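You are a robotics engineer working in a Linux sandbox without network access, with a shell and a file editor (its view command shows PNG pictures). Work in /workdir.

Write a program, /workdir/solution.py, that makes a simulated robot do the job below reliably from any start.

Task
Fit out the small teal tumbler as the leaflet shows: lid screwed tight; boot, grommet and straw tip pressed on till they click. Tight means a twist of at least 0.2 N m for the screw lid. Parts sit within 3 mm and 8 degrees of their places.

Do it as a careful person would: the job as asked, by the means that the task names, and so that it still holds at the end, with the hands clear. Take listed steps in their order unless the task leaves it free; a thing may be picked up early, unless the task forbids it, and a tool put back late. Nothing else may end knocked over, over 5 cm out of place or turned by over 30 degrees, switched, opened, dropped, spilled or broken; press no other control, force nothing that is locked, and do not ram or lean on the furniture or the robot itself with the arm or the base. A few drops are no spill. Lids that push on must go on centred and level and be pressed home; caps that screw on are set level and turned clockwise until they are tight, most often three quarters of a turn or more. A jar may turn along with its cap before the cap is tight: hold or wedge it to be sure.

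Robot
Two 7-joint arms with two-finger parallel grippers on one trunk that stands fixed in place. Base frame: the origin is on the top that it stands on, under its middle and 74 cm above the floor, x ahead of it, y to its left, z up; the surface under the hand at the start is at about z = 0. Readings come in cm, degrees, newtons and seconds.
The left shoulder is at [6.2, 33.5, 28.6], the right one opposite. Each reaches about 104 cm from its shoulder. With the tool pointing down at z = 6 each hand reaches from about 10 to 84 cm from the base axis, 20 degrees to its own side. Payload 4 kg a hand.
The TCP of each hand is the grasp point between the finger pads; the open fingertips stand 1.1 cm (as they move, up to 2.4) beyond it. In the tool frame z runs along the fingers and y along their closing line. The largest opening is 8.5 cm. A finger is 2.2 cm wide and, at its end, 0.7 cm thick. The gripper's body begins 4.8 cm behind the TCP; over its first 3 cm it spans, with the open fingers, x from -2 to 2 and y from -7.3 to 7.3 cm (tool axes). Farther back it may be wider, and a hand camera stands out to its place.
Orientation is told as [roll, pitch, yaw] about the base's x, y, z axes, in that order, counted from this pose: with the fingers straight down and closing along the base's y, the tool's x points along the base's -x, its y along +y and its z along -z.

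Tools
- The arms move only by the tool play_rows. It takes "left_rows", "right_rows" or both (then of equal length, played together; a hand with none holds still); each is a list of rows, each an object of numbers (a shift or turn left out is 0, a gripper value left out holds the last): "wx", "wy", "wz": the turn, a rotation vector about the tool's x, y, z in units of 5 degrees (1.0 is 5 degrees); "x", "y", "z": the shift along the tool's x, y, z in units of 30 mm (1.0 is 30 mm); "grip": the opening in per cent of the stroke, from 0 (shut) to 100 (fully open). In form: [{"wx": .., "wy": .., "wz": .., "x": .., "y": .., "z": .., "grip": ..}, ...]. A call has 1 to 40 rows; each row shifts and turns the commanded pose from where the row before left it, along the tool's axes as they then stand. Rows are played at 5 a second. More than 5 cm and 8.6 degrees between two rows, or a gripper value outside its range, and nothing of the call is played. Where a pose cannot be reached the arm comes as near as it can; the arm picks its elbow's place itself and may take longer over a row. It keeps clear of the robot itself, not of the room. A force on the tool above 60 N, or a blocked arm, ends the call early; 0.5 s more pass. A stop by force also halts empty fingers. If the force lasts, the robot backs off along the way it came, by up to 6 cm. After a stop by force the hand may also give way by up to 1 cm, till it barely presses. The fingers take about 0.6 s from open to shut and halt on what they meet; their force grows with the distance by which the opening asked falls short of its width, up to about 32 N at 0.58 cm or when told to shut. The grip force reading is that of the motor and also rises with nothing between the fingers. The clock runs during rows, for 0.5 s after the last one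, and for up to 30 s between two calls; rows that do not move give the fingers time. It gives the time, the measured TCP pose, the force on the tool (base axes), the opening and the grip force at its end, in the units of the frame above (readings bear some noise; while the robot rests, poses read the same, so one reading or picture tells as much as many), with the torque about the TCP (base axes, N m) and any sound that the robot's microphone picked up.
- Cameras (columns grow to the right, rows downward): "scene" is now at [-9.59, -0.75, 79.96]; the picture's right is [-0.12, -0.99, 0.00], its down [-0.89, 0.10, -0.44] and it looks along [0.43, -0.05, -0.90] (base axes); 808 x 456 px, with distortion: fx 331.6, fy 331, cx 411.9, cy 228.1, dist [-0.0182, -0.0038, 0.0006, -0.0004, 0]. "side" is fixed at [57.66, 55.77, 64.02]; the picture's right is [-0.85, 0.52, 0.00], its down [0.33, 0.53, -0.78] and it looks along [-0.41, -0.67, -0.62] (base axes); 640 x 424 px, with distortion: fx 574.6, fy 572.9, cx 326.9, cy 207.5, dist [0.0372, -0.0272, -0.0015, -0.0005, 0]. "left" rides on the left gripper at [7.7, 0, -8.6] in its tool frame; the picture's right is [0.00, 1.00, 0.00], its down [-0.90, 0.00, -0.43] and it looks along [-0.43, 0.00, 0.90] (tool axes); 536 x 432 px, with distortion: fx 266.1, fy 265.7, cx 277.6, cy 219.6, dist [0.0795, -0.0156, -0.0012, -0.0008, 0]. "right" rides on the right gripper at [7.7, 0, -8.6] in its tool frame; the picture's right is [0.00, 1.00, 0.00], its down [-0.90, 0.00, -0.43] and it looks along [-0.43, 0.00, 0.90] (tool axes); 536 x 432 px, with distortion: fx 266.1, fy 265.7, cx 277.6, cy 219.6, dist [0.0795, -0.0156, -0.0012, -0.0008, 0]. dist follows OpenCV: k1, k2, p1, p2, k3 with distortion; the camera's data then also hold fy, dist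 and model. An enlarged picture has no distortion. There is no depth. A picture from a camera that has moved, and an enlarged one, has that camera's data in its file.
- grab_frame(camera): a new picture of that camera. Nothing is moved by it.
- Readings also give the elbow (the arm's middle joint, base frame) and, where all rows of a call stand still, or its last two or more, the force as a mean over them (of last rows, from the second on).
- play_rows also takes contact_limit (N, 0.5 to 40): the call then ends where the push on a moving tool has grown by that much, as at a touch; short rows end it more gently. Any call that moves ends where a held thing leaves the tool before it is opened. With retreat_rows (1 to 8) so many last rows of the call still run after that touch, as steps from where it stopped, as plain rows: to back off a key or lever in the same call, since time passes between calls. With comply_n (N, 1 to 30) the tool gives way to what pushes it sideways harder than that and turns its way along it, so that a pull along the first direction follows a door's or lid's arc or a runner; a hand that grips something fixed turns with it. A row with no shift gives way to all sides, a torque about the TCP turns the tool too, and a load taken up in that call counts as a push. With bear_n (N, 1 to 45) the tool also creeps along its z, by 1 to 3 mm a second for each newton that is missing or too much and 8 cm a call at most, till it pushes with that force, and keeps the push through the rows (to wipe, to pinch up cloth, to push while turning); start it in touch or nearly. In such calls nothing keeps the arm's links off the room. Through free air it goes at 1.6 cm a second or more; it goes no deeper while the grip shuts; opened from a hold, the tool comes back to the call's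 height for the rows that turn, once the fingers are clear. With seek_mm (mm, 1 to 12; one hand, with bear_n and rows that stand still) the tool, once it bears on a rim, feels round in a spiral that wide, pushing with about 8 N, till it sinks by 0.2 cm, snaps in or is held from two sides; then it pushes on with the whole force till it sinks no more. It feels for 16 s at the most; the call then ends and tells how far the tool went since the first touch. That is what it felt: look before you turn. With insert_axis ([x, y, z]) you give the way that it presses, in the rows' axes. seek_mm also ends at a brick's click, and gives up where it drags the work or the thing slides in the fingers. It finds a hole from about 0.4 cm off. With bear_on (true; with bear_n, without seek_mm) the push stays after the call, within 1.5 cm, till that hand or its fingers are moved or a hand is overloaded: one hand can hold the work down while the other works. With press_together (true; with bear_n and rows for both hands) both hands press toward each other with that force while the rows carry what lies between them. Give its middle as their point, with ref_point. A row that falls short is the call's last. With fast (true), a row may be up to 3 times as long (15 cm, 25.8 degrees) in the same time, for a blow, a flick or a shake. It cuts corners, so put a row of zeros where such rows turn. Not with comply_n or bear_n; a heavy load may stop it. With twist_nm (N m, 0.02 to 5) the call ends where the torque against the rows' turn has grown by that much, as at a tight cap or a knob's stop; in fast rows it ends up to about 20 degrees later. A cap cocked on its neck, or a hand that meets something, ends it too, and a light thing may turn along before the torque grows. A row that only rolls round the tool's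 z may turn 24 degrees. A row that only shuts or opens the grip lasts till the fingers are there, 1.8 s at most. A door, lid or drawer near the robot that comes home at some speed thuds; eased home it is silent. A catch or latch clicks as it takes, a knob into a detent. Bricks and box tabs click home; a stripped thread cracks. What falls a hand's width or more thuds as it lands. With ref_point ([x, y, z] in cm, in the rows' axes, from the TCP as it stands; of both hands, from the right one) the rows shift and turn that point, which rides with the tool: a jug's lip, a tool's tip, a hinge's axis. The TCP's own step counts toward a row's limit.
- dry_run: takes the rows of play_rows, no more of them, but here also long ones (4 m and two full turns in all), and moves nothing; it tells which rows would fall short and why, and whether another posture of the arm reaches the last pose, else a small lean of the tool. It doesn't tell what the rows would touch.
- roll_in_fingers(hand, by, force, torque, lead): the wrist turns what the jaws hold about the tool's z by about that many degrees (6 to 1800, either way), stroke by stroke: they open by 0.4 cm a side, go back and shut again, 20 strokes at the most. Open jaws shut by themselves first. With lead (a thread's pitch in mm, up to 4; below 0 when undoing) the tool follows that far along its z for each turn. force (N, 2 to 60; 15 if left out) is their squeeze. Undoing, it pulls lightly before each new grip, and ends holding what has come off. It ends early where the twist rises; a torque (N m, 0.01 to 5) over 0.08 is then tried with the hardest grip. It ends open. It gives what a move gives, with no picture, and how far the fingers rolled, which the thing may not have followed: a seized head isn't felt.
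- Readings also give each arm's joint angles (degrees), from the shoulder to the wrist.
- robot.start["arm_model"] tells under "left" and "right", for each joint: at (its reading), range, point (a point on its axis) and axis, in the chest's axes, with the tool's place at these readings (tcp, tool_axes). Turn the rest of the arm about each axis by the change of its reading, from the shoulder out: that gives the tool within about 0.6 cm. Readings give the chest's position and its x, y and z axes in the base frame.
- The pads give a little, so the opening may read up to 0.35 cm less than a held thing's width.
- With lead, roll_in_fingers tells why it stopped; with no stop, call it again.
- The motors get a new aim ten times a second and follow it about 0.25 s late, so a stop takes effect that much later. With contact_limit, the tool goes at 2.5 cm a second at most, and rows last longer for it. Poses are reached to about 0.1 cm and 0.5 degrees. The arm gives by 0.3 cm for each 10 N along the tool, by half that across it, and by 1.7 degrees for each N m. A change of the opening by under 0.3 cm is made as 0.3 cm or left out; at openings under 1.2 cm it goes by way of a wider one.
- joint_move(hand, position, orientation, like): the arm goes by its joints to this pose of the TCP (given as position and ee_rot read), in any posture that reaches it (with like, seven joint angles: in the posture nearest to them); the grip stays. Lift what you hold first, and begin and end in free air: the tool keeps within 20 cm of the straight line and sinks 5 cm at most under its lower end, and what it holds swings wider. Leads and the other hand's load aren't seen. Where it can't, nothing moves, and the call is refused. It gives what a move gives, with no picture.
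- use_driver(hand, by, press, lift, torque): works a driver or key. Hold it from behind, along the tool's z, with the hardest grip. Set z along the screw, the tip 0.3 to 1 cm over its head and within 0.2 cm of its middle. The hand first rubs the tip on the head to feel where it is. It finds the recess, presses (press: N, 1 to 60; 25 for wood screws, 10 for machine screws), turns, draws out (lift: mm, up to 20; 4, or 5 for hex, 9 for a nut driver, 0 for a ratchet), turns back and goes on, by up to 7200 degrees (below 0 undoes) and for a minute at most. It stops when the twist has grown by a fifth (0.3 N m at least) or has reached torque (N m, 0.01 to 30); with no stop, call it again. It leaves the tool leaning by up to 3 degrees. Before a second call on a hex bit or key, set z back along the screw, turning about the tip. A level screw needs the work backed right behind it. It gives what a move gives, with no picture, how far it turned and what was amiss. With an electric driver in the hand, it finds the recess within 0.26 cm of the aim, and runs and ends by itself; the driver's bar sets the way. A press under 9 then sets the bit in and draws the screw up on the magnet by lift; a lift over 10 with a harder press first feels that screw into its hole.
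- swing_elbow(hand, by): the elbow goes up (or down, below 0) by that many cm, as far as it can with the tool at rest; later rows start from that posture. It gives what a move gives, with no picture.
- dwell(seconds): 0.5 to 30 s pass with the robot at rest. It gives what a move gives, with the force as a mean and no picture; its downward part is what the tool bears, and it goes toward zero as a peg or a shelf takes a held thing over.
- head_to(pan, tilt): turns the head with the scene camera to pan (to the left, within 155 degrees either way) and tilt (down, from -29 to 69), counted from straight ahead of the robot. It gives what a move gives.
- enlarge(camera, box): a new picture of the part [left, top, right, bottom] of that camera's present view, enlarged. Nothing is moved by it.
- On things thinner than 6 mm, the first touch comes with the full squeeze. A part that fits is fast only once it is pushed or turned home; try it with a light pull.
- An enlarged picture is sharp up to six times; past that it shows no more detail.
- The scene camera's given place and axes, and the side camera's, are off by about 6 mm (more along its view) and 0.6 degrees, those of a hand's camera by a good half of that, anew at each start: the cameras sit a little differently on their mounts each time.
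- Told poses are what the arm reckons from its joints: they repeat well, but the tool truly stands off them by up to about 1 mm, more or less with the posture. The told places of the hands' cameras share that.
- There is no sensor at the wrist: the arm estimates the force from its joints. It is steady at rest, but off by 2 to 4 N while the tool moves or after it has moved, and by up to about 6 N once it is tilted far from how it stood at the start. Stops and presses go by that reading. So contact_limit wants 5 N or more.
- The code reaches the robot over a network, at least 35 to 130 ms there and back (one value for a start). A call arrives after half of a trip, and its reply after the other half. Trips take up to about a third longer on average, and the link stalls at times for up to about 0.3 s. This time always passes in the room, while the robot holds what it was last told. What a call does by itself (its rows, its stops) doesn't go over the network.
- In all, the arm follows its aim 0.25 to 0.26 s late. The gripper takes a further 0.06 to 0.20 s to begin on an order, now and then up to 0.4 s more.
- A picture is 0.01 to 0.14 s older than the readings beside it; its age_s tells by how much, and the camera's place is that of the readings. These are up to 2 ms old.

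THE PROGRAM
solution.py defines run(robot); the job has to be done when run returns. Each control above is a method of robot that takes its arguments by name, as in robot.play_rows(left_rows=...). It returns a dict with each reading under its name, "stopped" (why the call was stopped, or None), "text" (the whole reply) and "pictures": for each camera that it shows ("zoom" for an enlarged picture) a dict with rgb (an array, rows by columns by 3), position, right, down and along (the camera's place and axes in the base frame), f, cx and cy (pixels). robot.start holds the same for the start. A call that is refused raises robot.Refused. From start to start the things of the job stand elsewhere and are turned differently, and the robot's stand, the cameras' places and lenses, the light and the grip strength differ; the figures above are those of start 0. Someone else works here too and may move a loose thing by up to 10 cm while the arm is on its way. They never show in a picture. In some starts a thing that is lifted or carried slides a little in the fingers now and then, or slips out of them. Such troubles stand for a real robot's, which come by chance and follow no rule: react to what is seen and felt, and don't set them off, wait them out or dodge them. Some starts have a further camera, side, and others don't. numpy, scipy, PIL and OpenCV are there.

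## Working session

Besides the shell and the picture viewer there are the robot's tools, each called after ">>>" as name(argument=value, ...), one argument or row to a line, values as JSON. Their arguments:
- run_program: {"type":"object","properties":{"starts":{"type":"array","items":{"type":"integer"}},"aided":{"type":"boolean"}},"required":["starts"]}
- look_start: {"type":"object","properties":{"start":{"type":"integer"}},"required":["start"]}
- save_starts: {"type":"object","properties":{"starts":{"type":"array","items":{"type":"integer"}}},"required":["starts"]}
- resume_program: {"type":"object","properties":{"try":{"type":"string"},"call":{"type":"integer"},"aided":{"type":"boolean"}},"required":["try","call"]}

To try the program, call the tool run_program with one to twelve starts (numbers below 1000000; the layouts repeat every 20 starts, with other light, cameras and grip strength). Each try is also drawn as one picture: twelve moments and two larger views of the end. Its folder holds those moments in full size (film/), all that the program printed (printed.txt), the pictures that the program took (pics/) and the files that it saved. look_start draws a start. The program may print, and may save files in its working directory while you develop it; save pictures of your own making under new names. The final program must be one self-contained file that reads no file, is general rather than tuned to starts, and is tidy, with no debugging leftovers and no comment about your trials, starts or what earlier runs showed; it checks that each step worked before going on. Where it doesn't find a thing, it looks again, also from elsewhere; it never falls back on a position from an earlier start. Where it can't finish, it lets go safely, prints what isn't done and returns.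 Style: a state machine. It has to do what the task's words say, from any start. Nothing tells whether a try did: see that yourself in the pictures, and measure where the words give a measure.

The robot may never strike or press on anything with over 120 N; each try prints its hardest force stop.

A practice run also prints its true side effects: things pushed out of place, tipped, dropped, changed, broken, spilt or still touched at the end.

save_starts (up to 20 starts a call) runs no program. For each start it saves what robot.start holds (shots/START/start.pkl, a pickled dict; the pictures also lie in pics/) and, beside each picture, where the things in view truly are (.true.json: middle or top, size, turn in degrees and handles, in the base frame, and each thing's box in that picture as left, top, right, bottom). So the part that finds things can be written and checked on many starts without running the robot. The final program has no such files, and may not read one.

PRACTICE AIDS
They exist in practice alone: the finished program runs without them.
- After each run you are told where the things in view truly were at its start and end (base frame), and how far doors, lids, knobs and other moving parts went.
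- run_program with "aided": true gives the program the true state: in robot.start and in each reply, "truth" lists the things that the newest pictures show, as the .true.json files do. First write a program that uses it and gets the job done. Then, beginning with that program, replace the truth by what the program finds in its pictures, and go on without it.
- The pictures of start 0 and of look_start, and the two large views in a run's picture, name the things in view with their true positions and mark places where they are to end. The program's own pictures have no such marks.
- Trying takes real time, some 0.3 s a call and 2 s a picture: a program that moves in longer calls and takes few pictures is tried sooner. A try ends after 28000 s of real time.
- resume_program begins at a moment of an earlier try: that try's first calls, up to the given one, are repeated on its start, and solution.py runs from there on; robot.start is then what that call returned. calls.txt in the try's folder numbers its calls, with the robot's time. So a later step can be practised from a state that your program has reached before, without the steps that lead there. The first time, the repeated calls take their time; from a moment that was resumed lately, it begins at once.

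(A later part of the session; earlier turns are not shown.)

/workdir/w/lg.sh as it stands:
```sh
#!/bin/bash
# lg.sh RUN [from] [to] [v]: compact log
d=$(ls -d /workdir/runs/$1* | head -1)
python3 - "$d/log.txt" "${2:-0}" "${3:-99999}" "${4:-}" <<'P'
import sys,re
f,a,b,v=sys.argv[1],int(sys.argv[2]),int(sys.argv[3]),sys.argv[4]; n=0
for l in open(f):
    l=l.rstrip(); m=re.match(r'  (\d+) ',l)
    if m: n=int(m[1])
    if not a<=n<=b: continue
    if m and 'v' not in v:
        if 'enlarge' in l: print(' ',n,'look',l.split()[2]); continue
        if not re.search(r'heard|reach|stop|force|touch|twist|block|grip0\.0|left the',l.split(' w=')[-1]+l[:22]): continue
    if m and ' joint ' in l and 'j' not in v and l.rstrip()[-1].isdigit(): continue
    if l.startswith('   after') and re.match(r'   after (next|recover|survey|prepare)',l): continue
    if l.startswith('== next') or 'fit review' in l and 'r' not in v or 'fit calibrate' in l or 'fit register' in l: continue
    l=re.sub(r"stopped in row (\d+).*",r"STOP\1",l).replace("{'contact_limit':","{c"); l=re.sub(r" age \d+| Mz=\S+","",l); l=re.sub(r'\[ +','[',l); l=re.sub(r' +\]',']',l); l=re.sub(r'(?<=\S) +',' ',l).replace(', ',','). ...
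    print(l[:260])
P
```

>>> run_program(
  starts=[202,206,207,209,210,212,213,214,217,218],
  aided=true,
)

```text
start 202: the program ran to its end; ended at 899 s after 566 calls; force stops 0; side effects: none; picture: runs/024_start202/film.png
truly, at the start (base frame, cm): silicone boot middle [27.3, -13.4, 1.3], turned -86.0 degrees; ring handle middle [26.4, 9.2, 5.9], turned -98.0 degrees; seal ring middle [28.3, 19.0, 2.9], turned -98.0 degrees; drinking straw middle [39.5, -34.4, 9.1], turned -87.0 degrees; daisy topper middle [28.3, -30.6, 3.2], turned -87.0 degrees; small teal tumbler middle [40.0, 1.9, 4.6], turned -100.0 degrees; screw lid middle [36.7, -21.4, 2.8], turned -123.0 degrees; straw grommet middle [27.9, -25.1, 2.0], turned -87.0 degrees; straw tip middle [28.6, -36.1, 3.9], turned -87.0 degrees; tumbler leaflet middle [59.0, -11.0, 13.3], turned -90.0 degrees; lid parts board middle [34.2, -30.2, 1.7], turned -87.0 degrees; cup parts board middle [32.9, 12.0, 4.6], turned -98.0 degrees
truly, at the end (base frame, cm): silicone boot middle [27.0, -13.6, 1.3], turned -128.0 degrees; ring handle middle [25.7, -14.0, 8.4], turned -163.0 degrees; seal ring middle [27.1, -13.6, 12.9], turned -157.0 degrees; drinking straw middle [27.1, -13.6, 10.1], turned -154.0 degrees; daisy topper middle [27.0, -13.6, 15.3], turned -99.0 degrees; small teal tumbler middle [27.0, -13.6, 6.8], turned -103.0 degrees; screw lid middle [27.0, -13.6, 12.8], turned 105.0 degrees; straw grommet middle [27.0, -13.6, 14.0], turned -72.0 degrees; straw tip middle [26.9, -13.6, 19.4], turned 138.0 degrees
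[306] straw: it has moved
[358] straw: it does not go in
[484] tip: the tumbler is not where it was
[566] The tumbler is fitted out.
cpu 90

start 206: the program ran to its end; ended at 810 s after 523 calls; force stops 0; side effects: none; picture: runs/024_start206/film.png
truly, at the start (base frame, cm): silicone boot middle [21.7, -7.6, 1.3], turned -69.0 degrees; ring handle middle [23.1, 10.5, 5.9], turned -80.0 degrees; seal ring middle [21.8, 20.4, 2.9], turned -80.0 degrees; drinking straw middle [33.7, -30.0, 9.1], turned -89.0 degrees; daisy topper middle [22.6, -25.8, 3.2], turned -89.0 degrees; small teal tumbler middle [33.4, 12.0, 4.6], turned 23.0 degrees; screw lid middle [30.1, -22.4, 2.8], turned -62.0 degrees; straw grommet middle [22.5, -20.3, 2.0], turned -89.0 degrees; straw tip middle [22.7, -31.3, 3.9], turned -89.0 degrees; tumbler leaflet middle [52.8, -10.6, 13.3], turned -90.0 degrees; lid parts board middle [28.6, -25.6, 1.7], turned -89.0 degrees; mica tub middle [61.5, -67.0, 3.5], turned -74.0 degrees; cup parts board middle [28.4, 15.2, 4.6], turned -80.0 degrees
truly, at the end (base frame, cm): silicone boot middle [21.6, -7.7, 1.3], turned -114.0 degrees; ring handle middle [20.2, -8.2, 8.4], turned -161.0 degrees; seal ring middle [21.6, -7.7, 12.9], turned -67.0 degrees; drinking straw middle [21.6, -7.7, 10.1], turned 61.0 degrees; daisy topper middle [21.5, -7.7, 15.3], turned -97.0 degrees; small teal tumbler middle [21.6, -7.7, 6.8], turned 180.0 degrees; screw lid middle [21.6, -7.7, 12.8], turned 170.0 degrees; straw grommet middle [21.6, -7.7, 14.0], turned -89.0 degrees; straw tip middle [21.6, -7.7, 19.3], turned -59.0 degrees
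[344] straw: it does not go in
[385] straw: it does not go in
[523] The tumbler is fitted out.
cpu 84

start 207: the program ran to its end; ended at 723 s after 438 calls; force stops 0; side effects: none; picture: runs/024_start207/film.png
truly, at the start (base frame, cm): silicone boot middle [21.5, -4.1, 1.3], turned -84.0 degrees; ring handle middle [23.2, 8.9, 5.9], turned -87.0 degrees; seal ring middle [23.2, 18.9, 2.9], turned -87.0 degrees; drinking straw middle [34.7, -29.7, 9.1], turned -88.0 degrees; daisy topper middle [23.5, -25.7, 3.2], turned -88.0 degrees; small teal tumbler middle [32.5, 17.9, 4.6], turned -16.0 degrees; screw lid middle [31.5, -20.5, 2.8], turned 105.0 degrees; straw grommet middle [23.3, -20.2, 2.0], turned -88.0 degrees; straw tip middle [23.7, -31.2, 3.9], turned -88.0 degrees; tumbler leaflet middle [54.4, -15.0, 13.3], turned -96.0 degrees; cup parts board middle [29.0, 12.9, 4.6], turned -87.0 degrees; lid parts board middle [29.5, -25.4, 1.7], turned -88.0 degrees; mica tub middle [61.5, -67.0, 3.5], turned -74.0 degrees
truly, at the end (base frame, cm): silicone boot middle [21.6, -4.0, 1.3], turned -127.0 degrees; ring handle middle [20.2, -4.5, 8.4], turned -162.0 degrees; seal ring middle [21.6, -4.1, 12.9], turned -74.0 degrees; drinking straw middle [21.6, -4.1, 10.1], turned 17.0 degrees; daisy topper middle [21.6, -4.0, 15.3], turned -103.0 degrees; small teal tumbler middle [21.6, -4.0, 6.8], turned 31.0 degrees; screw lid middle [21.6, -4.0, 12.8], turned -26.0 degrees; straw grommet middle [21.6, -4.0, 14.0], turned -88.0 degrees; straw tip middle [21.6, -4.0, 19.4], turned -134.0 degrees
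[438] The tumbler is fitted out.
cpu 72

start 209: the program ran to its end; ended at 805 s after 474 calls; force stops 0; side effects: none; picture: runs/024_start209/film.png
truly, at the start (base frame, cm): silicone boot middle [26.7, -0.7, 1.3], turned -74.0 degrees; ring handle middle [26.1, 17.6, 5.9], turned -97.0 degrees; seal ring middle [27.8, 27.4, 2.9], turned -97.0 degrees; drinking straw middle [35.9, -26.9, 9.1], turned -101.0 degrees; daisy topper middle [25.9, -20.5, 3.2], turned -101.0 degrees; small teal tumbler middle [37.3, 16.2, 4.6], turned -46.0 degrees; screw lid middle [40.2, -20.8, 2.8], turned 122.0 degrees; straw grommet middle [26.9, -15.1, 2.0], turned -101.0 degrees; straw tip middle [24.9, -25.9, 3.9], turned -101.0 degrees; tumbler leaflet middle [61.5, 12.9, 13.3], turned -92.0 degrees; lid parts board middle [31.8, -21.6, 1.7], turned -101.0 degrees; cup parts board middle [32.5, 20.5, 4.6], turned -97.0 degrees
truly, at the end (base frame, cm): silicone boot middle [27.2, -0.6, 1.3], turned -118.0 degrees; ring handle middle [25.8, -1.0, 8.4], turned -165.0 degrees; seal ring middle [27.2, -0.5, 12.9], turned -95.0 degrees; drinking straw middle [27.1, -0.6, 10.1], turned -71.0 degrees; daisy topper middle [27.2, -0.6, 15.3], turned -104.0 degrees; small teal tumbler middle [27.2, -0.6, 6.8], turned -44.0 degrees; screw lid middle [27.2, -0.6, 12.8], turned -57.0 degrees; straw grommet middle [27.2, -0.6, 14.0], turned -115.0 degrees; straw tip middle [27.3, -0.6, 19.3], turned -115.0 degrees
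[161] lid: it has moved
[406] tip: the tumbler is not where it was
[474] The tumbler is fitted out.
cpu 79

start 210: the program ran to its end; ended at 738 s after 445 calls; force stops 0; side effects: none; picture: runs/024_start210/film.png
truly, at the start (base frame, cm): silicone boot middle [26.8, -1.9, 1.3], turned -110.0 degrees; ring handle middle [27.4, 15.8, 5.9], turned -73.0 degrees; seal ring middle [25.0, 25.5, 2.9], turned -73.0 degrees; drinking straw middle [34.9, -27.5, 9.1], turned -104.0 degrees; daisy topper middle [25.3, -20.5, 3.2], turned -104.0 degrees; small teal tumbler middle [34.8, 22.2, 4.6], turned -177.0 degrees; screw lid middle [35.1, -17.4, 2.8], turned 74.0 degrees; straw grommet middle [26.6, -15.1, 2.0], turned -104.0 degrees; straw tip middle [24.0, -25.8, 3.9], turned -104.0 degrees; tumbler leaflet middle [59.3, -9.8, 13.3], turned -83.0 degrees; lid parts board middle [31.1, -21.9, 1.7], turned -104.0 degrees; cup parts board middle [32.0, 21.1, 4.6], turned -73.0 degrees
truly, at the end (base frame, cm): silicone boot middle [26.9, -1.8, 1.3], turned -153.0 degrees; ring handle middle [25.4, -2.1, 8.4], turned -165.0 degrees; seal ring middle [26.9, -1.8, 12.9], turned -71.0 degrees; drinking straw middle [26.9, -1.7, 10.1], turned -120.0 degrees; daisy topper middle [26.9, -1.8, 15.3], turned -107.0 degrees; small teal tumbler middle [26.9, -1.8, 6.8], turned -103.0 degrees; screw lid middle [26.9, -1.8, 12.8], turned 3.0 degrees; straw grommet middle [26.9, -1.8, 14.0], turned -59.0 degrees; straw tip middle [26.8, -1.8, 19.3], turned -149.0 degrees
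[445] The tumbler is fitted out.
cpu 68

start 212: the program ran to its end; ended at 1048 s after 586 calls; force stops 0; side effects: none; picture: runs/024_start212/film.png
truly, at the start (base frame, cm): silicone boot middle [24.6, -0.7, 1.3], turned -91.0 degrees; ring handle middle [27.2, 12.4, 5.9], turned -65.0 degrees; seal ring middle [23.4, 21.6, 2.9], turned -65.0 degrees; drinking straw middle [29.2, -25.1, 9.1], turned -116.0 degrees; daisy topper middle [21.3, -16.2, 3.2], turned -116.0 degrees; small teal tumbler middle [35.5, 13.7, 4.6], turned -55.0 degrees; screw lid middle [35.2, -19.8, 2.8], turned -122.0 degrees; straw grommet middle [31.1, -9.8, 0.9], turned 31.0 degrees; straw tip middle [18.8, -21.1, 3.9], turned -116.0 degrees; tumbler leaflet middle [56.8, -0.9, 13.3], turned -91.0 degrees; mica tub middle [61.5, -62.0, 3.5], turned -74.0 degrees; cup parts board middle [31.1, 18.3, 4.6], turned -65.0 degrees; lid parts board middle [26.7, -18.8, 1.7], turned -116.0 degrees
truly, at the end (base frame, cm): silicone boot middle [24.5, -1.0, 1.3], turned -128.0 degrees; ring handle middle [23.2, -1.6, 8.4], turned -153.0 degrees; seal ring middle [30.7, 2.0, 0.4], turned -95.0 degrees; drinking straw middle [24.5, -0.9, 10.1], turned -147.0 degrees; daisy topper middle [24.5, -1.0, 15.3], turned -152.0 degrees; small teal tumbler middle [24.5, -1.0, 6.8], turned -143.0 degrees; screw lid middle [24.5, -1.0, 12.8], turned -28.0 degrees; straw grommet middle [24.5, -1.0, 14.0], turned -102.0 degrees; straw tip middle [24.5, -1.0, 19.4], turned -87.0 degrees
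[140] seal: it slipped out of the fingers
[156] seal: it sits askew
[164] seal: it sits askew
[171] seal: it slipped out of the fingers
[230] lid: it does not go in
[356] grommet: the right arm was stopped: stopped (right hand): the held thing left the tool; the commanded pose is now the measured one
[376] grommet: it has moved
[586] The tumbler is fitted out.
cpu 158

start 213: the program ran to its end; ended at 1765 s after 868 calls; force stops 0; side effects: none; picture: runs/024_start213/film.png
truly, at the start (base frame, cm): silicone boot middle [23.0, -0.5, 1.3], turned -86.0 degrees; ring handle middle [25.4, 15.0, 5.9], turned -98.0 degrees; seal ring middle [27.3, 24.8, 2.9], turned -98.0 degrees; drinking straw middle [29.9, -26.1, 9.1], turned -106.0 degrees; daisy topper middle [20.6, -18.6, 3.2], turned -106.0 degrees; small teal tumbler middle [34.5, 16.4, 4.6], turned 143.0 degrees; screw lid middle [35.3, -20.7, 2.8], turned 114.0 degrees; straw grommet middle [22.1, -13.4, 2.0], turned -106.0 degrees; straw tip middle [19.0, -23.9, 3.9], turned -106.0 degrees; tumbler leaflet middle [55.6, 1.3, 13.3], turned -89.0 degrees; cup parts board middle [31.9, 17.8, 4.6], turned -98.0 degrees; lid parts board middle [26.3, -20.3, 1.7], turned -106.0 degrees
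truly, at the end (base frame, cm): silicone boot middle [22.9, -0.6, 1.3], turned -87.0 degrees; ring handle middle [22.0, -1.9, 8.4], turned -121.0 degrees; seal ring middle [22.4, -1.2, 13.4], turned -148.0 degrees; drinking straw middle [29.9, -26.1, 9.1], turned -106.0 degrees; daisy topper middle [20.5, -18.7, 3.2], turned -114.0 degrees; small teal tumbler middle [22.9, -0.6, 6.8], turned 60.0 degrees; screw lid middle [35.3, -20.7, 2.8], turned 114.0 degrees; straw grommet middle [22.0, -13.4, 2.0], turned -108.0 degrees; straw tip middle [19.0, -23.9, 3.9], turned -106.0 degrees
[146] seal: the right arm was stopped: stopped (right hand): the held thing left the tool; the commanded pose is now the measured one
[193] seal: the left arm was stopped: stopped (left hand): the held thing left the tool; the commanded pose is now the measured one
[208] seal: it sits askew
[213] seal: it is not seen in its place
[277] seal: it is nowhere to be seen
[343] seal: it is nowhere to be seen
[421] seal: it is nowhere to be seen
[497] seal: it is nowhere to be seen
[571] seal: it is nowhere to be seen
[653] seal: it is nowhere to be seen
[730] seal: it is nowhere to be seen
[811] seal: it is nowhere to be seen
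[861] seal: the left arm finds no free way
[868] Not done: seal, lid, grommet, straw, daisy, tip
cpu 303

start 214: the program ran to its end; ended at 800 s after 481 calls; force stops 0; side effects: none; picture: runs/024_start214/film.png
truly, at the start (base frame, cm): silicone boot middle [17.1, 11.8, 1.3], turned -70.0 degrees; ring handle middle [18.1, 27.8, 5.9], turned -90.0 degrees; seal ring middle [18.6, 37.7, 2.9], turned -90.0 degrees; drinking straw middle [26.0, -14.2, 9.1], turned -106.0 degrees; daisy topper middle [16.7, -6.8, 3.2], turned -106.0 degrees; small teal tumbler middle [31.1, 26.4, 4.6], turned -61.0 degrees; screw lid middle [30.0, -8.8, 2.8], turned -33.0 degrees; straw grommet middle [18.2, -1.5, 2.0], turned -106.0 degrees; straw tip middle [15.1, -12.1, 3.9], turned -106.0 degrees; tumbler leaflet middle [50.3, 10.4, 13.3], turned -88.0 degrees; cup parts board middle [24.1, 31.4, 4.6], turned -90.0 degrees; mica tub middle [57.5, 65.0, 3.5], turned -104.0 degrees; lid parts board middle [22.4, -8.5, 1.7], turned -106.0 degrees; mica tub middle [55.5, 73.0, 3.5], turned -106.0 degrees
truly, at the end (base frame, cm): silicone boot middle [17.3, 12.0, 1.3], turned -113.0 degrees; ring handle middle [16.0, 11.4, 8.4], turned -155.0 degrees; seal ring middle [17.4, 11.9, 12.9], turned -71.0 degrees; drinking straw middle [17.3, 11.9, 10.1], turned -106.0 degrees; daisy topper middle [17.2, 12.0, 15.3], turned -156.0 degrees; small teal tumbler middle [17.3, 12.0, 6.8], turned -26.0 degrees; screw lid middle [17.3, 12.0, 12.8], turned -179.0 degrees; straw grommet middle [17.3, 12.0, 14.0], turned -92.0 degrees; straw tip middle [17.2, 12.0, 19.4], turned -174.0 degrees
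[481] The tumbler is fitted out.
cpu 70

start 217: the program ran to its end; ended at 1015 s after 542 calls; force stops 0; side effects: none; picture: runs/024_start217/film.png
truly, at the start (base frame, cm): silicone boot middle [29.3, -2.1, 1.3], turned -122.0 degrees; ring handle middle [27.8, 13.0, 5.9], turned -82.0 degrees; seal ring middle [26.9, 22.9, 2.9], turned -82.0 degrees; drinking straw middle [40.0, -23.5, 9.1], turned -82.0 degrees; daisy topper middle [28.5, -20.6, 3.2], turned -82.0 degrees; small teal tumbler middle [42.6, 11.1, 4.6], turned 29.0 degrees; screw lid middle [35.3, -24.4, 2.8], turned -87.0 degrees; straw grommet middle [27.7, -15.1, 2.0], turned -82.0 degrees; straw tip middle [29.3, -26.0, 3.9], turned -82.0 degrees; tumbler leaflet middle [61.9, 1.8, 13.3], turned -90.0 degrees; cup parts board middle [33.3, 17.5, 4.6], turned -82.0 degrees; mica tub middle [66.5, -62.0, 3.5], turned -74.0 degrees; lid parts board middle [34.4, -19.7, 1.7], turned -82.0 degrees
truly, at the end (base frame, cm): silicone boot middle [29.6, -1.7, 1.3], turned -169.0 degrees; ring handle middle [28.2, -2.0, 8.4], turned -167.0 degrees; seal ring middle [29.7, -1.7, 12.9], turned -99.0 degrees; drinking straw middle [30.0, -34.7, 9.1], turned -114.0 degrees; daisy topper middle [21.6, -25.4, 3.2], turned -114.0 degrees; small teal tumbler middle [29.6, -1.7, 6.8], turned -60.0 degrees; screw lid middle [29.6, -1.7, 12.8], turned 55.0 degrees; straw grommet middle [28.0, -12.1, 0.8], turned -70.0 degrees; straw tip middle [19.3, -30.4, 3.9], turned -114.0 degrees
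[159] lid: it has moved
[294] grommet: no hand can take it
[310] grommet: no hand can take it
[326] grommet: no hand can take it
[342] grommet: no hand can take it
[363] grommet: it has moved
[390] grommet: the fingers missed the grommet
[409] grommet: no hand can take it
[431] grommet: it has moved
[448] grommet: no hand can take it
[464] grommet: no hand can take it
[479] grommet: no hand can take it
[506] grommet: the fingers missed the grommet
[533] grommet: the fingers missed the grommet
[542] Not done: grommet, straw, daisy, tip
cpu 223

start 218: the program ran to its end; ended at 667 s after 435 calls; force stops 0; side effects: none; picture: runs/024_start218/film.png
truly, at the start (base frame, cm): silicone boot middle [30.8, -1.5, 1.3], turned -94.0 degrees; ring handle middle [31.5, 11.0, 5.9], turned -86.0 degrees; seal ring middle [31.3, 20.9, 2.9], turned -86.0 degrees; drinking straw middle [35.6, -28.8, 9.1], turned -105.0 degrees; daisy topper middle [26.2, -21.6, 3.2], turned -105.0 degrees; small teal tumbler middle [41.3, 12.0, 4.6], turned -70.0 degrees; screw lid middle [34.7, -17.6, 2.8], turned 107.0 degrees; straw grommet middle [27.7, -16.3, 2.0], turned -105.0 degrees; straw tip middle [24.7, -26.9, 3.9], turned -105.0 degrees; tumbler leaflet middle [60.8, -6.3, 13.3], turned -91.0 degrees; cup parts board middle [37.2, 15.1, 4.6], turned -86.0 degrees; mica tub middle [66.5, -67.0, 3.5], turned -74.0 degrees; lid parts board middle [32.0, -23.2, 1.7], turned -105.0 degrees
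truly, at the end (base frame, cm): silicone boot middle [31.3, -1.6, 1.3], turned -138.0 degrees; ring handle middle [29.9, -1.9, 8.4], turned -165.0 degrees; seal ring middle [31.3, -1.6, 12.9], turned -160.0 degrees; drinking straw middle [31.2, -1.6, 10.1], turned -75.0 degrees; daisy topper middle [31.3, -1.6, 15.3], turned -106.0 degrees; small teal tumbler middle [31.3, -1.6, 6.8], turned -148.0 degrees; screw lid middle [31.3, -1.6, 12.8], turned -11.0 degrees; straw grommet middle [31.3, -1.6, 14.0], turned -136.0 degrees; straw tip middle [31.3, -1.6, 19.3], turned -134.0 degrees
[435] The tumbler is fitted out.
cpu 66
```

```bash
cd /workdir; w/lg.sh 024_start212 122 236 | grep -v -E "settled|look_for (0\.[0-9]+ )?(lid|grommet|straw|daisy|tip)" | cut -c1-180
```

```text
  128 look right
     look_for 0.80 seal at [23.41 21.63 2.91] err [0.01 0.03 0.01] tilt 0.7/0
   after inspect cpu 1.6: seal at [23.41 21.65 2.94] err [0.01 0.05 0.04] tilt 0.0/0
== pick seal [128]
  131 look right
     fit pick:seal score 0.93 shown 0.83 step [0.01 -0.01 -0.01] [0.01 -0. -0.]
  134 r grip0.0 t=229.0 p=[25.41,21.66,5.34] r=[0.1,0.0,-88.2] F=[0.4,1.4,3.0] w=1.05 T[23.4,21.6,2.9]/0 T[24.8,-0.7,6.8]/0
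   after pick cpu 0.3: seal at [23.43 21.66 6.87] err [0.03 0.06 -0.03] tilt 0.0/0
== line_up seal [135]
  139 look right
     fit <genexpr> score 0.86 shown 0.64 step [-0.07 -0.03 0.] [-0.17 0.63 -0.48]
     fit <genexpr> score 0.86 shown 0.64 step [-0.08 -0.03 0.04] [0.03 0.39 -0.56]
     fit see_cup score 0.63 shown 0.38 step [0. 0.14 0.] [-0. 0. 0.]
     held seal at [24.78 -0.76 17.97] err [-0.02 0.04 -0.03] tilt 0.6/0 | top handle at [24.01 -1.76 8.51] err [-0.09 0.24 0.11] tilt 0.0/0
  140 r n3 t=238.1 p=[26.02,0.81,17.0] r=[-0.2,-0.1,-45.1] F=[-0.6,0.8,0.7] w=0.0 T[25.1,-0.3,13.3]/18 T[24.8,-0.7,6.8]/0 STOP3
   after line_up cpu 0.3: seal at [24.62 -0.63 14.63] err [-0.48 -0.33 1.33] tilt 0.6/18
!! seal: it slipped out of the fingers
== recover seal [140]
== survey seal [143]
  149 look scene
  150 look scene
  151 look scene
== check seal [151]
  156 look right
     fit see_cup score 0.81 shown 0.55 step [-0.23 0.15 -0.] [-0.01 0. -0.]
     fit <genexpr>:seal score 0.49 shown 1.00 step [0.04 0. -0.33] [-0.27 -0.04 0.46]
     fit <genexpr>:seal score 0.90 shown 1.00 step [0.36 0.29 0.34] [12.04 -13.9 0.03]
!! seal: it sits askew
   after check cpu 0.6: seal at [24.79 -0.63 12.93] err [-0.31 -0.33 -0.38] tilt 0.0/18
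== check seal [156]
  164 look left
     fit see_cup score 0.80 shown 0.50 step [-0.07 -0.09 -0.] [0.02 -0. -0.]
     fit <genexpr>:seal score 0.37 shown 0.83 step [0. -0.04 -0.5] [0.26 -0.15 -0.28]
     fit <genexpr>:seal score 0.92 shown 1.00 step [0.36 0.36 0.46] [11.32 -13.54 -0.03]
!! seal: it sits askew
   after check cpu 0.7: seal at [25.08 -0.35 13.38] err [-0.02 -0.05 0.08] tilt 17.7/18
== pick seal [164]
  167 look left
     fit pick:seal score 0.94 shown 0.74 step [-0.02 -0.02 -0.] [0.29 -0.36 -0.]
  170 l grip0.0 t=304.2 p=[22.57,-0.39,15.41] r=[-10.8,-14.6,77.1] F=[-0.1,-0.2,1.6] w=1.29 T[25.1,-0.4,13.5]/21 T[25.0,-0.7,6.8]/1
   after pick cpu 0.3: seal at [24.95 -0.43 16.99] err [-5.75 -2.43 16.59] tilt 18.0/180
!! seal: it slipped out of the fingers
== recover seal [171]
== survey seal [173]
  180 look scene
  181 look scene
  182 look scene
== check seal [182]
  188 look left
     fit see_cup score 0.84 shown 0.52 step [-0.29 0.07 0.] [0.02 0.01 0.]
     fit <genexpr>:seal score 0.57 shown 1.00 step [-0.02 0.03 -0.32] [-0.11 -0.45 0.55]
     fit <genexpr>:seal score 0.49 shown 0.91 step [-0.02 0.02 -0.21] [6.3 -5.72 0.13]
   after check cpu 0.6: seal at [24.47 -0.99 12.93] err [-6.23 -2.99 12.53] tilt 0.0/180
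== inspect lid [188]
  191 look left
   after inspect cpu 2.1: lid at [35.15 -19.83 2.75] err [-0.05 -0.03 -0.05] tilt 0.0/0
== pick lid [191]
  194 look left
     fit pick:lid score 0.87 shown 1.00 step [0.03 0.02 0.03] [-0.01 0. 0.]
  197 l grip0.0 t=362.6 p=[35.22,-19.83,4.31] r=[-0.1,0.0,-120.1] F=[0.3,0.7,-2.4] w=5.88 T[35.2,-19.8,2.8]/0 T[24.5,-1.0,6.8]/0
   after pick cpu 0.4: lid at [35.14 -19.81 6.83] err [-0.06 -0.01 0.03] tilt 0.0/0
== line_up lid [198]
  201 look left
     fit <genexpr> score 0.84 shown 0.98 step [-0.02 0.02 -0.02] [0.26 -0.43 -0.]
     fit <genexpr> score 0.85 shown 0.98 step [0.01 0.02 -0.07] [0.19 0.05 -0.]
     fit see_cup score 0.57 shown 0.37 step [0.22 0.34 -0.] [0. 0. -0.]
     held lid at [24.45 -1.03 18.83] err [-0.05 -0.03 0.03] tilt 0.6/0 | top seal at [24.69 -0.66 12.93] err [-6.01 -2.66 12.53] tilt 0.0/180
  203 look left
     fit <genexpr> score 0.77 shown 0.98 step [-0.01 -0.04 -0.02] [-0.01 0.04 0.01]
     fit <genexpr> score 0.80 shown 0.98 step [0.02 -0.03 -0.06] [-0.06 0.45 0.05]
     fit see_cup score 0.61 shown 0.18 step [0.04 0. -0.] [0. -0. -0.]
     held lid at [24.67 -0.62 15.49] err [-0.03 -0.02 0.09] tilt 0.4/0 | top seal at [24.74 -0.66 12.93] err [-5.96 -2.66 12.53] tilt 0.0/180
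   after line_up cpu 0.4: lid at [24.67 -0.62 15.49] err [-0.03 -0.02 0.09] tilt 0.4/0
== insert lid [203]
  208 l n10 t=375.9 p=[24.72,-0.71,15.55] r=[0.0,-0.2,-120.2] F=[-1.2,-0.6,-0.5] w=5.88 T[24.7,-0.7,14.0]/1 T[24.5,-1.0,6.8]/0 {c 6.0} STOP3
  213 l n10 t=381.5 p=[24.83,-0.59,15.54] r=[-0.2,0.0,-120.3] F=[-1.6,0.1,-2.2] w=5.88 T[24.8,-0.6,14.0]/2 T[24.5,-1.0,6.8]/0 {c 6.0} STOP3
  217 l n3 t=386.0 p=[24.76,-0.74,15.57] r=[0.2,0.2,-119.8] F=[0.7,0.6,-0.1] w=5.88 T[24.8,-0.7,14.0]/2 T[24.5,-1.0,6.8]/0 {c 6.0} STOP3
  219 l n10 t=388.3 p=[24.75,-0.78,15.46] r=[-0.1,-0.2,-120.3] F=[-0.2,0.4,-3.0] w=5.88 T[24.7,-0.8,13.9]/3 T[24.5,-1.0,6.8]/0 {c 6.0} STOP3
  223 l n3 t=392.6 p=[24.93,-0.77,15.59] r=[0.1,0.5,-119.8] F=[-0.2,-0.4,-1.7] w=5.88 T[24.9,-0.8,14.0]/2 T[24.5,-1.0,6.8]/0 {c 6.0} STOP3
  225 l n10 t=394.8 p=[24.91,-0.79,15.54] r=[-0.2,-0.2,-119.8] F=[-1.3,0.3,-0.1] w=5.88 T[24.9,-0.8,14.0]/3 T[24.5,-1.0,6.8]/0 {c 6.0} STOP3
  230 l n10 t=400.3 p=[24.66,-0.6,15.45] r=[0.4,-0.2,-120.3] F=[0.0,-0.9,-0.5] w=5.88 T[24.6,-0.6,13.9]/3 T[24.5,-1.0,6.8]/0 {c 6.0} STOP3
   after insert cpu 0.1: lid at [24.6 -0.61 13.98] err [0. -0.01 0.08] tilt 0.6/3
!! lid: it does not go in
== recover lid [230]
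== survey lid [232]
```

```bash
cd /workdir; F='settled|look_for (0\.[0-9]+ )?(lid|straw|daisy|tip)'; w/lg.sh 024_start212 348 400 vj | grep -v -E "$F" | cut -c1-170 | head -36; echo ------; w/lg.sh 024_start213 138 235 vj | grep -v -E "$F|grommet|enlarge|joint t.*w=8.5|grab|head_to" | cut -c1-170
```

```text
  348 r grip3.3 t=650.0 p=[30.98,-9.88,9.72] r=[0.1,0.0,150.1] F=[-1.1,1.8,3.1] w=3.29 T[31.1,-9.8,0.9]/51 T[24.6,-1.0,6.8]/0
  349 r joint t=652.0 p=[31.99,-9.35,7.0] r=[11.3,5.6,116.8] F=[-3.7,0.2,1.1] w=3.29 T[31.1,-9.8,0.9]/51 T[24.6,-1.0,6.8]/0
  350 r joint t=654.1 p=[32.26,-7.58,5.34] r=[11.6,19.9,86.4] F=[-1.3,-0.1,0.7] w=3.29 T[31.1,-9.8,0.9]/51 T[24.6,-1.0,6.8]/0
  351 enlarge right [188,157,366,301]
     fit pick:grommet score 0.87 shown 1.00 step [-0. 0.03 -0.] [-0.3 0.22 -0.15]
  352 r n2 t=655.4 p=[32.26,-7.51,5.29] r=[11.6,20.6,86.5] F=[-1.4,1.7,2.2] w=3.29 T[31.1,-9.8,0.9]/51 T[24.6,-1.0,6.8]/0
  353 r n6 t=657.2 p=[31.74,-8.32,3.15] r=[11.7,20.6,86.5] F=[-1.3,0.1,2.4] w=3.29 T[31.1,-9.8,0.9]/51 T[24.6,-1.0,6.8]/0 {c 7}
  354 r grip0.0 t=658.4 p=[31.81,-8.29,3.25] r=[11.6,20.6,86.5] F=[-1.0,0.0,4.3] w=1.44 T[31.2,-9.8,0.9]/51 T[24.6,-1.0,6.8]/0
  355 r n10 t=661.0 p=[33.23,-8.34,7.21] r=[11.7,20.6,86.5] F=[-2.0,1.3,0.3] w=1.4 T[32.6,-9.8,4.9]/52 T[24.6,-1.0,6.8]/0 {c 15}
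   after pick cpu 0.5: grommet at [32.58 -9.78 5.01] err [-0.02 0.02 0.11] tilt 51.7/52
== line_up grommet [355]
  356 r joint t=662.5 p=[31.99,-6.76,11.91] r=[17.0,14.0,91.1] F=[-2.2,0.2,0.6] w=0.0 T[26.9,-10.9,2.6]/179 T[24.6,-1.0,6.8]/0 stopped (right hand): the held thing left t
   after line_up cpu 0.1: grommet at [31.21 -7.98 9.61] err [4.31 2.92 7.01] tilt 46.9/179
!! grommet: the right arm was stopped: stopped (right hand): the held thing left the tool; the commanded pose is now the measured one
== recover grommet [356]
  357 l grip8.5 t=663.8 p=[34.0,44.95,46.97] r=[-0.2,0.1,-179.9] F=[-1.3,0.9,-1.7] w=8.5 T[26.9,-10.9,2.6]/180 T[24.6,-1.0,6.8]/0
  358 r grip3.0 t=664.8 p=[31.93,-6.82,11.69] r=[17.1,14.3,91.1] F=[-1.2,1.2,0.8] w=3.01 T[26.9,-10.9,2.6]/180 T[24.6,-1.0,6.8]/0
== survey grommet [358]
  359 r joint t=667.6 p=[40.08,-15.09,21.51] r=[16.1,-6.9,110.5] F=[-1.0,2.4,-0.7] w=3.01 T[26.9,-10.9,2.6]/180 T[24.6,-1.0,6.8]/0
  360 r joint t=670.4 p=[43.18,-27.14,31.65] r=[1.4,-13.0,134.1] F=[-0.7,3.0,0.7] w=3.01 T[26.9,-10.9,2.6]/180 T[24.6,-1.0,6.8]/0
  361 r joint t=673.2 p=[40.16,-38.25,40.58] r=[-5.9,-4.4,157.6] F=[-0.5,1.9,0.7] w=3.01 T[26.9,-10.9,2.6]/180 T[24.6,-1.0,6.8]/0
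  362 r joint t=675.9 p=[34.0,-44.99,47.04] r=[0.0,0.0,-180.0] F=[0.0,3.2,-0.1] w=3.01 T[26.9,-10.9,2.6]/180 T[24.6,-1.0,6.8]/0
  363 head_to
  364 grab_frame scene
  365 enlarge scene [147,0,675,297]
  366 enlarge scene [221,168,446,295]
  367 enlarge scene [376,168,602,295]
     look_for 0.61 grommet at [27.1 -11.07 2.03] err [0.2 -0.17 -0.57] tilt 0.0/180
== inspect grommet [367]
  368 l joint t=689.7 p=[45.27,33.81,38.23] r=[-1.8,2.0,104.8] F=[-0.2,-0.6,-1.4] w=8.5 T[26.9,-10.9,2.6]/180 T[24.6,-1.0,6.8]/0
  369 l joint t=692.6 p=[46.42,10.48,25.32] r=[-2.0,0.0,25.0] F=[0.5,-0.7,-1.2] w=8.5 T[26.9,-10.9,2.6]/180 T[24.6,-1.0,6.8]/0
  370 l joint t=695.4 p=[27.11,-11.11,10.18] r=[0.0,0.2,-60.0] F=[-0.9,0.1,-1.5] w=8.5 T[26.9,-10.9,2.6]/180 T[24.6,-1.0,6.8]/0
  371 l grip8.5 t=696.2 p=[27.14,-11.08,10.21] r=[0.0,0.1,-59.9] F=[-1.4,0.3,-1.4] w=8.5 T[26.9,-10.9,2.6]/180 T[24.6,-1.0,6.8]/0
  372 enlarge left [145,102,389,299]
     look_for 0.67 grommet at [26.8 -10.88 2.64] err [-0.1 0.02 0.04] tilt 179.2/180
  373 enlarge left [228,177,317,248]
------
  138 r joint t=231.1 p=[28.71,23.15,7.26] r=[-0.1,0.0,-139.2] F=[0.3,0.2,-1.0] w=2.51 T[27.3,24.8,2.9]/0 T[22.9,-0.6,6.8]/0
     fit pick:seal score 0.94 shown 0.83 step [-0.16 0.15 0.01] [-0. 0.01 0.]
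  140 r n2 t=232.3 p=[28.55,23.27,7.21] r=[-0.1,0.0,-139.3] F=[0.4,0.2,-1.2] w=2.51 T[27.3,24.8,2.9]/0 T[22.9,-0.6,6.8]/0
  141 r n5 t=233.8 p=[28.53,23.27,5.37] r=[-0.1,0.0,-139.3] F=[-0.2,-0.1,-0.4] w=2.51 T[27.3,24.8,2.9]/0 T[22.9,-0.6,6.8]/0 {c 7}
  142 r grip0.0 t=234.8 p=[28.52,23.28,5.37] r=[-0.1,0.0,-139.3] F=[-0.3,0.0,-0.5] w=1.09 T[27.2,24.8,3.0]/1 T[22.9,-0.6,6.8]/0
  143 r n9 t=237.2 p=[28.52,23.3,9.36] r=[-0.1,0.0,-139.3] F=[0.3,0.1,-2.9] w=1.09 T[27.2,24.8,7.0]/1 T[22.9,-0.6,6.8]/0 {c 15}
   after pick cpu 0.5: seal at [27.24 24.86 6.94] err [0.04 0.06 -0.06] tilt 0.0/1
== line_up seal [143]
  144 r joint t=238.5 p=[28.48,23.3,16.39] r=[-0.1,0.0,-139.2] F=[1.4,1.2,-1.4] w=1.09 T[27.2,24.9,14.0]/1 T[22.9,-0.6,6.8]/0
  145 r joint t=240.3 p=[28.11,11.4,18.87] r=[-4.0,-1.5,-116.9] F=[-0.1,-0.2,-0.7] w=1.09 T[26.2,12.3,16.6]/5 T[22.9,-0.6,6.8]/0
  146 r joint t=242.0 p=[25.61,1.36,20.41] r=[-1.2,0.5,-94.9] F=[0.2,0.3,-0.5] w=0.0 T[22.5,-17.2,3.3]/154 T[22.9,-0.6,6.8]/0 stopped (right hand): the held thing left th
   after line_up cpu 0.1: seal at [23.57 1.6 18.03] err [1.07 18.8 14.73] tilt 1.2/154
!! seal: the right arm was stopped: stopped (right hand): the held thing left the tool; the commanded pose is now the measured one
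== recover seal [146]
  147 l grip8.5 t=242.8 p=[33.99,45.03,46.97] r=[-0.2,0.0,179.8] F=[-0.7,1.7,-0.5] w=8.51 T[22.5,-17.2,3.3]/154 T[22.9,-0.6,6.8]/0
  148 r grip3.0 t=244.0 p=[25.66,1.35,20.42] r=[-1.1,0.5,-94.9] F=[0.2,0.4,-0.6] w=3.0 T[22.5,-17.2,3.3]/154 T[22.9,-0.6,6.8]/0
== survey seal [148]
  149 r joint t=246.4 p=[39.89,-14.49,30.23] r=[-0.1,1.3,-125.9] F=[0.5,1.0,-1.7] w=3.0 T[22.5,-17.2,3.3]/154 T[22.9,-0.6,6.8]/0
  150 r joint t=248.8 p=[41.22,-32.77,39.38] r=[0.2,1.3,-154.4] F=[0.5,0.4,-1.0] w=3.0 T[22.5,-17.2,3.3]/154 T[22.9,-0.6,6.8]/0
  151 r joint t=251.2 p=[33.96,-44.93,46.96] r=[0.0,0.3,-179.9] F=[1.0,0.6,-0.5] w=3.0 T[22.5,-17.2,3.3]/154 T[22.9,-0.6,6.8]/0
     look_for 0.55 seal at [22.89 -17.34 2.19] err [0.39 -0.14 -1.11] tilt 13.6/154
== inspect seal [156]
  157 r joint t=264.6 p=[38.03,-39.29,40.07] r=[4.2,-3.2,-160.7] F=[0.5,0.4,-0.2] w=3.0 T[22.5,-17.2,3.3]/154 T[22.9,-0.6,6.8]/0
  158 r joint t=266.8 p=[37.72,-27.56,23.9] r=[7.4,-4.3,-129.8] F=[1.1,0.4,0.0] w=3.0 T[22.5,-17.2,3.3]/154 T[22.9,-0.6,6.8]/0
  159 r joint t=268.9 p=[22.62,-17.32,11.28] r=[0.0,0.1,-90.2] F=[2.0,0.7,-1.3] w=3.0 T[22.5,-17.2,3.3]/154 T[22.9,-0.6,6.8]/0
  160 r grip8.5 t=270.0 p=[22.63,-17.3,11.25] r=[0.0,0.0,-90.1] F=[2.1,0.9,-1.1] w=8.51 T[22.5,-17.2,3.3]/154 T[22.9,-0.6,6.8]/0
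     look_for 0.63 seal at [22.39 -17.18 3.4] err [-0.11 0.02 0.1] tilt 153.2/154
   after inspect cpu 1.6: seal at [22.39 -17.2 3.34] err [-0.11 -0. 0.04] tilt 153.4/154
== pick seal [161]
  162 r grip2.5 t=272.8 p=[22.63,-17.3,11.24] r=[0.0,0.0,-90.1] F=[2.1,0.9,-1.1] w=2.51 T[22.5,-17.2,3.3]/154 T[22.9,-0.6,6.8]/0
  163 r joint t=274.7 p=[23.79,-18.03,9.1] r=[-6.6,-13.1,-118.4] F=[0.6,0.4,-0.8] w=2.51 T[22.5,-17.2,3.3]/154 T[22.9,-0.6,6.8]/0
  164 r joint t=276.4 p=[25.15,-17.88,7.17] r=[-0.7,-26.7,-146.9] F=[0.3,0.2,-1.9] w=2.51 T[22.5,-17.2,3.3]/154 T[22.9,-0.6,6.8]/0
     fit pick:seal score 0.62 shown 0.85 step [0.04 0.02 0.01] [-0.03 0.57 -0.14]
  166 r n2 t=277.6 p=[25.23,-17.89,7.18] r=[-1.0,-27.1,-146.7] F=[0.2,0.2,-2.3] w=2.51 T[22.5,-17.2,3.3]/154 T[22.9,-0.6,6.8]/0
  167 r n6 t=279.4 p=[24.38,-18.37,5.28] r=[-1.0,-27.1,-146.7] F=[0.8,0.7,-0.7] w=2.51 T[22.5,-17.2,3.3]/153 T[22.9,-0.6,6.8]/0 {c 7}
  168 r grip0.0 t=280.6 p=[24.37,-18.36,5.3] r=[-1.0,-27.1,-147.0] F=[0.5,0.7,-0.9] w=0.76 T[22.5,-17.3,3.4]/153 T[22.9,-0.6,6.8]/0
  169 r n10 t=283.1 p=[24.35,-18.33,9.24] r=[-1.0,-27.1,-147.0] F=[-0.1,1.4,-2.0] w=0.76 T[22.5,-17.3,7.4]/153 T[22.9,-0.6,6.8]/0 {c 15}
   after pick cpu 0.4: seal at [22.41 -17.13 7.31] err [-0.09 0.17 -0.09] tilt 152.9/153
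== hand_over seal [169]
     fit <genexpr> score 0.54 shown 0.65 step [-0.02 0.15 -0.] [4.34 -0.36 -0.02]
     fit <genexpr> score 0.55 shown 0.65 step [-0.01 0.17 -0.07] [4.21 -1. 0.38]
  171 r joint t=288.9 p=[15.96,-14.78,11.85] r=[-40.9,-29.5,-123.2] F=[0.8,0.7,-1.9] w=0.76 T[13.5,-13.4,11.5]/128 T[22.9,-0.6,6.8]/0
  172 r joint t=291.7 p=[15.48,-7.26,17.03] r=[-69.8,-5.5,-122.7] F=[1.7,0.7,-1.5] w=0.76 T[13.3,-5.7,18.0]/105 T[22.9,-0.6,6.8]/0
  173 r joint t=294.5 p=[24.23,-1.16,21.42] r=[-86.1,23.6,-147.5] F=[1.2,0.1,-1.0] w=0.76 T[22.4,0.4,23.0]/88 T[22.9,-0.6,6.8]/0
  174 r joint t=297.3 p=[39.17,-1.96,22.04] r=[-96.4,49.5,174.4] F=[1.5,0.6,-0.8] w=0.76 T[37.8,0.1,23.4]/82 T[22.9,-0.6,6.8]/0
  175 l grip2.5 t=298.7 p=[33.99,45.01,46.97] r=[-0.2,0.0,179.8] F=[-0.5,1.7,-0.4] w=2.48 T[37.8,0.1,23.4]/82 T[22.9,-0.6,6.8]/0
  176 l joint t=301.5 p=[35.53,28.95,38.22] r=[37.7,21.4,144.3] F=[-0.2,0.1,1.6] w=2.48 T[37.8,0.1,23.4]/82 T[22.9,-0.6,6.8]/0
  177 l joint t=304.2 p=[36.13,15.38,35.62] r=[70.5,48.6,156.1] F=[0.6,-0.6,0.4] w=2.48 T[37.8,0.1,23.4]/82 T[22.9,-0.6,6.8]/0
  178 l joint t=307.0 p=[35.83,7.11,25.51] r=[79.8,49.5,174.9] F=[0.5,0.3,0.7] w=2.48 T[37.8,0.1,23.4]/82 T[22.9,-0.6,6.8]/0
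     fit <genexpr> score 0.72 shown 0.94 step [-0.04 0.23 0.2] [0.42 1.34 0.32]
     fit <genexpr> score 0.73 shown 0.94 step [-0.03 0.23 0.19] [0.52 1.57 -0.26]
  180 l n2 t=308.1 p=[36.13,5.26,25.23] r=[78.0,48.9,173.1] F=[0.4,-0.2,1.6] w=2.48 T[37.8,0.2,23.4]/82 T[22.9,-0.6,6.8]/0
  181 l n7 t=310.1 p=[36.28,2.33,24.87] r=[78.0,49.0,173.0] F=[0.4,-0.1,0.1] w=2.48 T[37.8,0.1,23.4]/82 T[22.9,-0.6,6.8]/0 {c 8}
  182 l grip0.0 t=311.1 p=[36.21,2.33,24.94] r=[78.0,49.4,172.9] F=[-1.2,-0.6,3.2] w=1.09 T[37.8,0.1,23.3]/82 T[22.9,-0.6,6.8]/0
  183 r grip1.3 t=312.6 p=[39.13,-1.94,22.01] r=[-96.6,49.4,174.1] F=[2.5,0.6,-0.5] w=1.25 T[37.9,0.2,23.2]/82 T[22.9,-0.6,6.8]/0
  184 r n4 t=314.0 p=[39.11,-1.95,21.54] r=[-96.9,49.4,174.0] F=[2.4,0.5,2.8] w=1.25 T[37.9,0.2,23.1]/82 T[22.9,-0.6,6.8]/0 {c 12}
  185 r grip2.5 t=315.1 p=[39.1,-1.93,21.44] r=[-96.9,49.4,174.0] F=[2.2,1.0,0.1] w=2.44 T[37.9,0.2,23.2]/82 T[22.9,-0.6,6.8]/0
  186 r n6 t=316.9 p=[39.03,-7.93,20.97] r=[-96.9,49.4,173.9] F=[3.0,1.1,-0.9] w=2.44 T[37.9,0.2,23.2]/82 T[22.9,-0.6,6.8]/0
   after hand_over cpu 3.1: seal at [37.87 0.2 23.23] err [-0.03 0. 0.03] tilt 82.0/82
== line_up seal [186]
  187 r joint t=319.8 p=[37.98,-18.7,34.59] r=[-86.1,51.2,-163.0] F=[2.4,0.8,-0.2] w=2.44 T[37.9,0.2,23.2]/82 T[22.9,-0.6,6.8]/0
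  188 r joint t=322.6 p=[35.71,-31.52,38.47] r=[-42.5,23.2,-143.3] F=[0.8,1.3,-0.7] w=2.44 T[37.9,0.2,23.2]/82 T[22.9,-0.6,6.8]/0
  189 r joint t=325.5 p=[34.02,-44.97,47.0] r=[0.0,0.2,179.9] F=[0.5,0.1,-0.9] w=2.44 T[37.9,0.2,23.2]/82 T[22.9,-0.6,6.8]/0
  190 l joint t=328.3 p=[16.14,0.82,26.99] r=[42.8,68.1,88.5] F=[1.5,-0.7,0.0] w=1.09 T[15.9,-2.1,25.8]/74 T[22.9,-0.6,6.8]/0
  191 l joint t=331.1 p=[13.23,7.16,21.4] r=[-1.2,42.6,4.4] F=[0.1,-0.4,-0.1] w=1.09 T[11.8,5.0,19.6]/43 T[22.9,-0.6,6.8]/0
  192 l joint t=333.8 p=[24.17,1.03,23.42] r=[0.6,-0.2,-30.3] F=[-1.0,1.6,1.1] w=1.09 T[23.2,-0.7,21.0]/0 T[22.9,-0.6,6.8]/0
  193 l joint t=335.0 p=[24.2,1.04,20.85] r=[0.7,0.1,-30.3] F=[-0.1,0.3,0.1] w=0.0 T[22.4,-1.2,13.4]/26 T[22.9,-0.6,6.8]/0 stopped (left hand): the held thing left the to
   after line_up cpu 0.1: seal at [23.21 -0.67 18.45] err [0.81 0.53 5.05] tilt 0.4/26
!! seal: the left arm was stopped: stopped (left hand): the held thing left the tool; the commanded pose is now the measured one
== recover seal [193]
  194 l grip3.0 t=336.2 p=[24.2,1.04,20.83] r=[0.7,0.1,-30.3] F=[-0.1,0.2,0.2] w=3.0 T[22.4,-1.2,13.4]/26 T[22.9,-0.6,6.8]/0
  195 r grip4.2 t=337.1 p=[34.03,-44.97,46.98] r=[0.0,0.2,179.9] F=[0.7,0.4,-0.9] w=4.22 T[22.4,-1.2,13.4]/26 T[22.9,-0.6,6.8]/0
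== survey seal [195]
  196 l joint t=339.6 p=[38.16,15.6,30.01] r=[0.2,-1.2,43.1] F=[-0.3,-0.1,-0.4] w=3.0 T[22.4,-1.2,13.4]/26 T[22.9,-0.6,6.8]/0
  197 l joint t=342.0 p=[40.23,32.73,39.08] r=[-0.8,-0.7,113.2] F=[-0.8,0.7,-0.8] w=3.0 T[22.4,-1.2,13.4]/26 T[22.9,-0.6,6.8]/0
  198 l joint t=344.4 p=[34.03,44.98,47.03] r=[0.1,-0.1,-180.0] F=[1.4,1.0,-0.8] w=3.0 T[22.4,-1.2,13.4]/26 T[22.9,-0.6,6.8]/0
== check seal [203]
  204 r joint t=356.9 p=[40.05,-32.38,38.96] r=[0.9,-0.3,-153.8] F=[0.3,-0.1,-0.1] w=4.22 T[22.4,-1.2,13.4]/26 T[22.9,-0.6,6.8]/0
  205 r joint t=359.3 p=[37.42,-15.0,30.15] r=[1.3,-0.8,-123.2] F=[1.8,0.4,0.0] w=4.22 T[22.4,-1.2,13.4]/26 T[22.9,-0.6,6.8]/0
  206 r joint t=361.6 p=[22.76,-0.72,21.36] r=[-0.1,0.0,-89.8] F=[1.2,0.3,-1.1] w=4.22 T[22.4,-1.2,13.4]/26 T[22.9,-0.6,6.8]/0
  207 r grip8.5 t=362.8 p=[22.9,-0.69,21.36] r=[-0.1,0.0,-89.8] F=[0.7,0.3,-1.3] w=8.51 T[22.4,-1.2,13.4]/26 T[22.9,-0.6,6.8]/0
     fit see_cup score 0.84 shown 0.49 step [-0.12 0.05 0.] [-0.01 0. -0.]
     fit <genexpr>:seal score 0.34 shown 1.00 step [-0.01 -0.01 -0.33] [-0.04 -0.02 0.08]
     fit <genexpr>:seal score 0.90 shown 0.99 step [-0.47 -0.55 0.53] [-19.76 17.43 -0.76]
!! seal: it sits askew
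   after check cpu 0.6: seal at [22.72 -0.68 12.93] err [0.32 0.52 -0.47] tilt 0.0/26
== check seal [208]
  212 r grip8.5 t=372.4 p=[22.7,-0.68,21.35] r=[0.1,0.1,30.1] F=[1.0,0.2,-0.4] w=8.51 T[22.4,-1.2,13.4]/26 T[22.9,-0.6,6.8]/0
     fit see_cup score 0.74 shown 0.43 step [0.11 -0.15 0.] [0. 0. -0.]
     fit <genexpr>:seal score 0.36 shown 1.00 step [-0.05 -0. -0.28] [-0.03 -0.28 -0.44]
     fit <genexpr>:seal score 0.40 shown 1.00 step [-0.29 -0.21 0.09] [5.86 -3.25 -0.16]
!! seal: it is not seen in its place
   after check cpu 0.6: seal: none
== survey seal [213]
     look_for 0.34 seal at [24.1 -4.56 0.4] err [1.7 -3.36 -13.] tilt 1.3/26
     look_for 0.09 seal at [28.83 -1.85 0.44] err [6.43 -0.65 -12.96] tilt 1.4/26
== search seal [221]
  222 l joint t=396.2 p=[41.47,31.74,37.98] r=[-0.5,1.7,132.3] F=[-0.6,0.9,-0.1] w=3.0 T[22.4,-1.2,13.4]/26 T[22.9,-0.6,6.8]/0
  223 l joint t=398.8 p=[38.86,13.49,27.52] r=[-0.7,1.1,82.2] F=[-0.9,0.6,1.5] w=3.0 T[22.4,-1.2,13.4]/26 T[22.9,-0.6,6.8]/0
  224 l joint t=401.3 p=[24.0,-0.04,16.97] r=[0.2,0.0,30.0] F=[0.3,0.7,0.9] w=3.0 T[22.4,-1.2,13.4]/26 T[22.9,-0.6,6.8]/0
  225 l grip8.5 t=402.5 p=[24.02,-0.04,16.97] r=[0.2,0.0,30.0] F=[0.5,0.6,1.0] w=8.51 T[22.4,-1.2,13.4]/26 T[22.9,-0.6,6.8]/0
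     look_for 0.10 seal at [22.17 -0.73 1.21] err [-0.23 0.47 -12.19] tilt 26.0/26
  231 l grip8.5 t=415.0 p=[23.97,21.99,16.97] r=[0.1,0.0,-179.9] F=[-0.8,0.3,0.0] w=8.51 T[22.4,-1.2,13.4]/26 T[22.9,-0.6,6.8]/0
     look_for 0.25 seal at [24.14 31.21 1.11] err [1.74 32.41 -12.29] tilt 25.0/26
```

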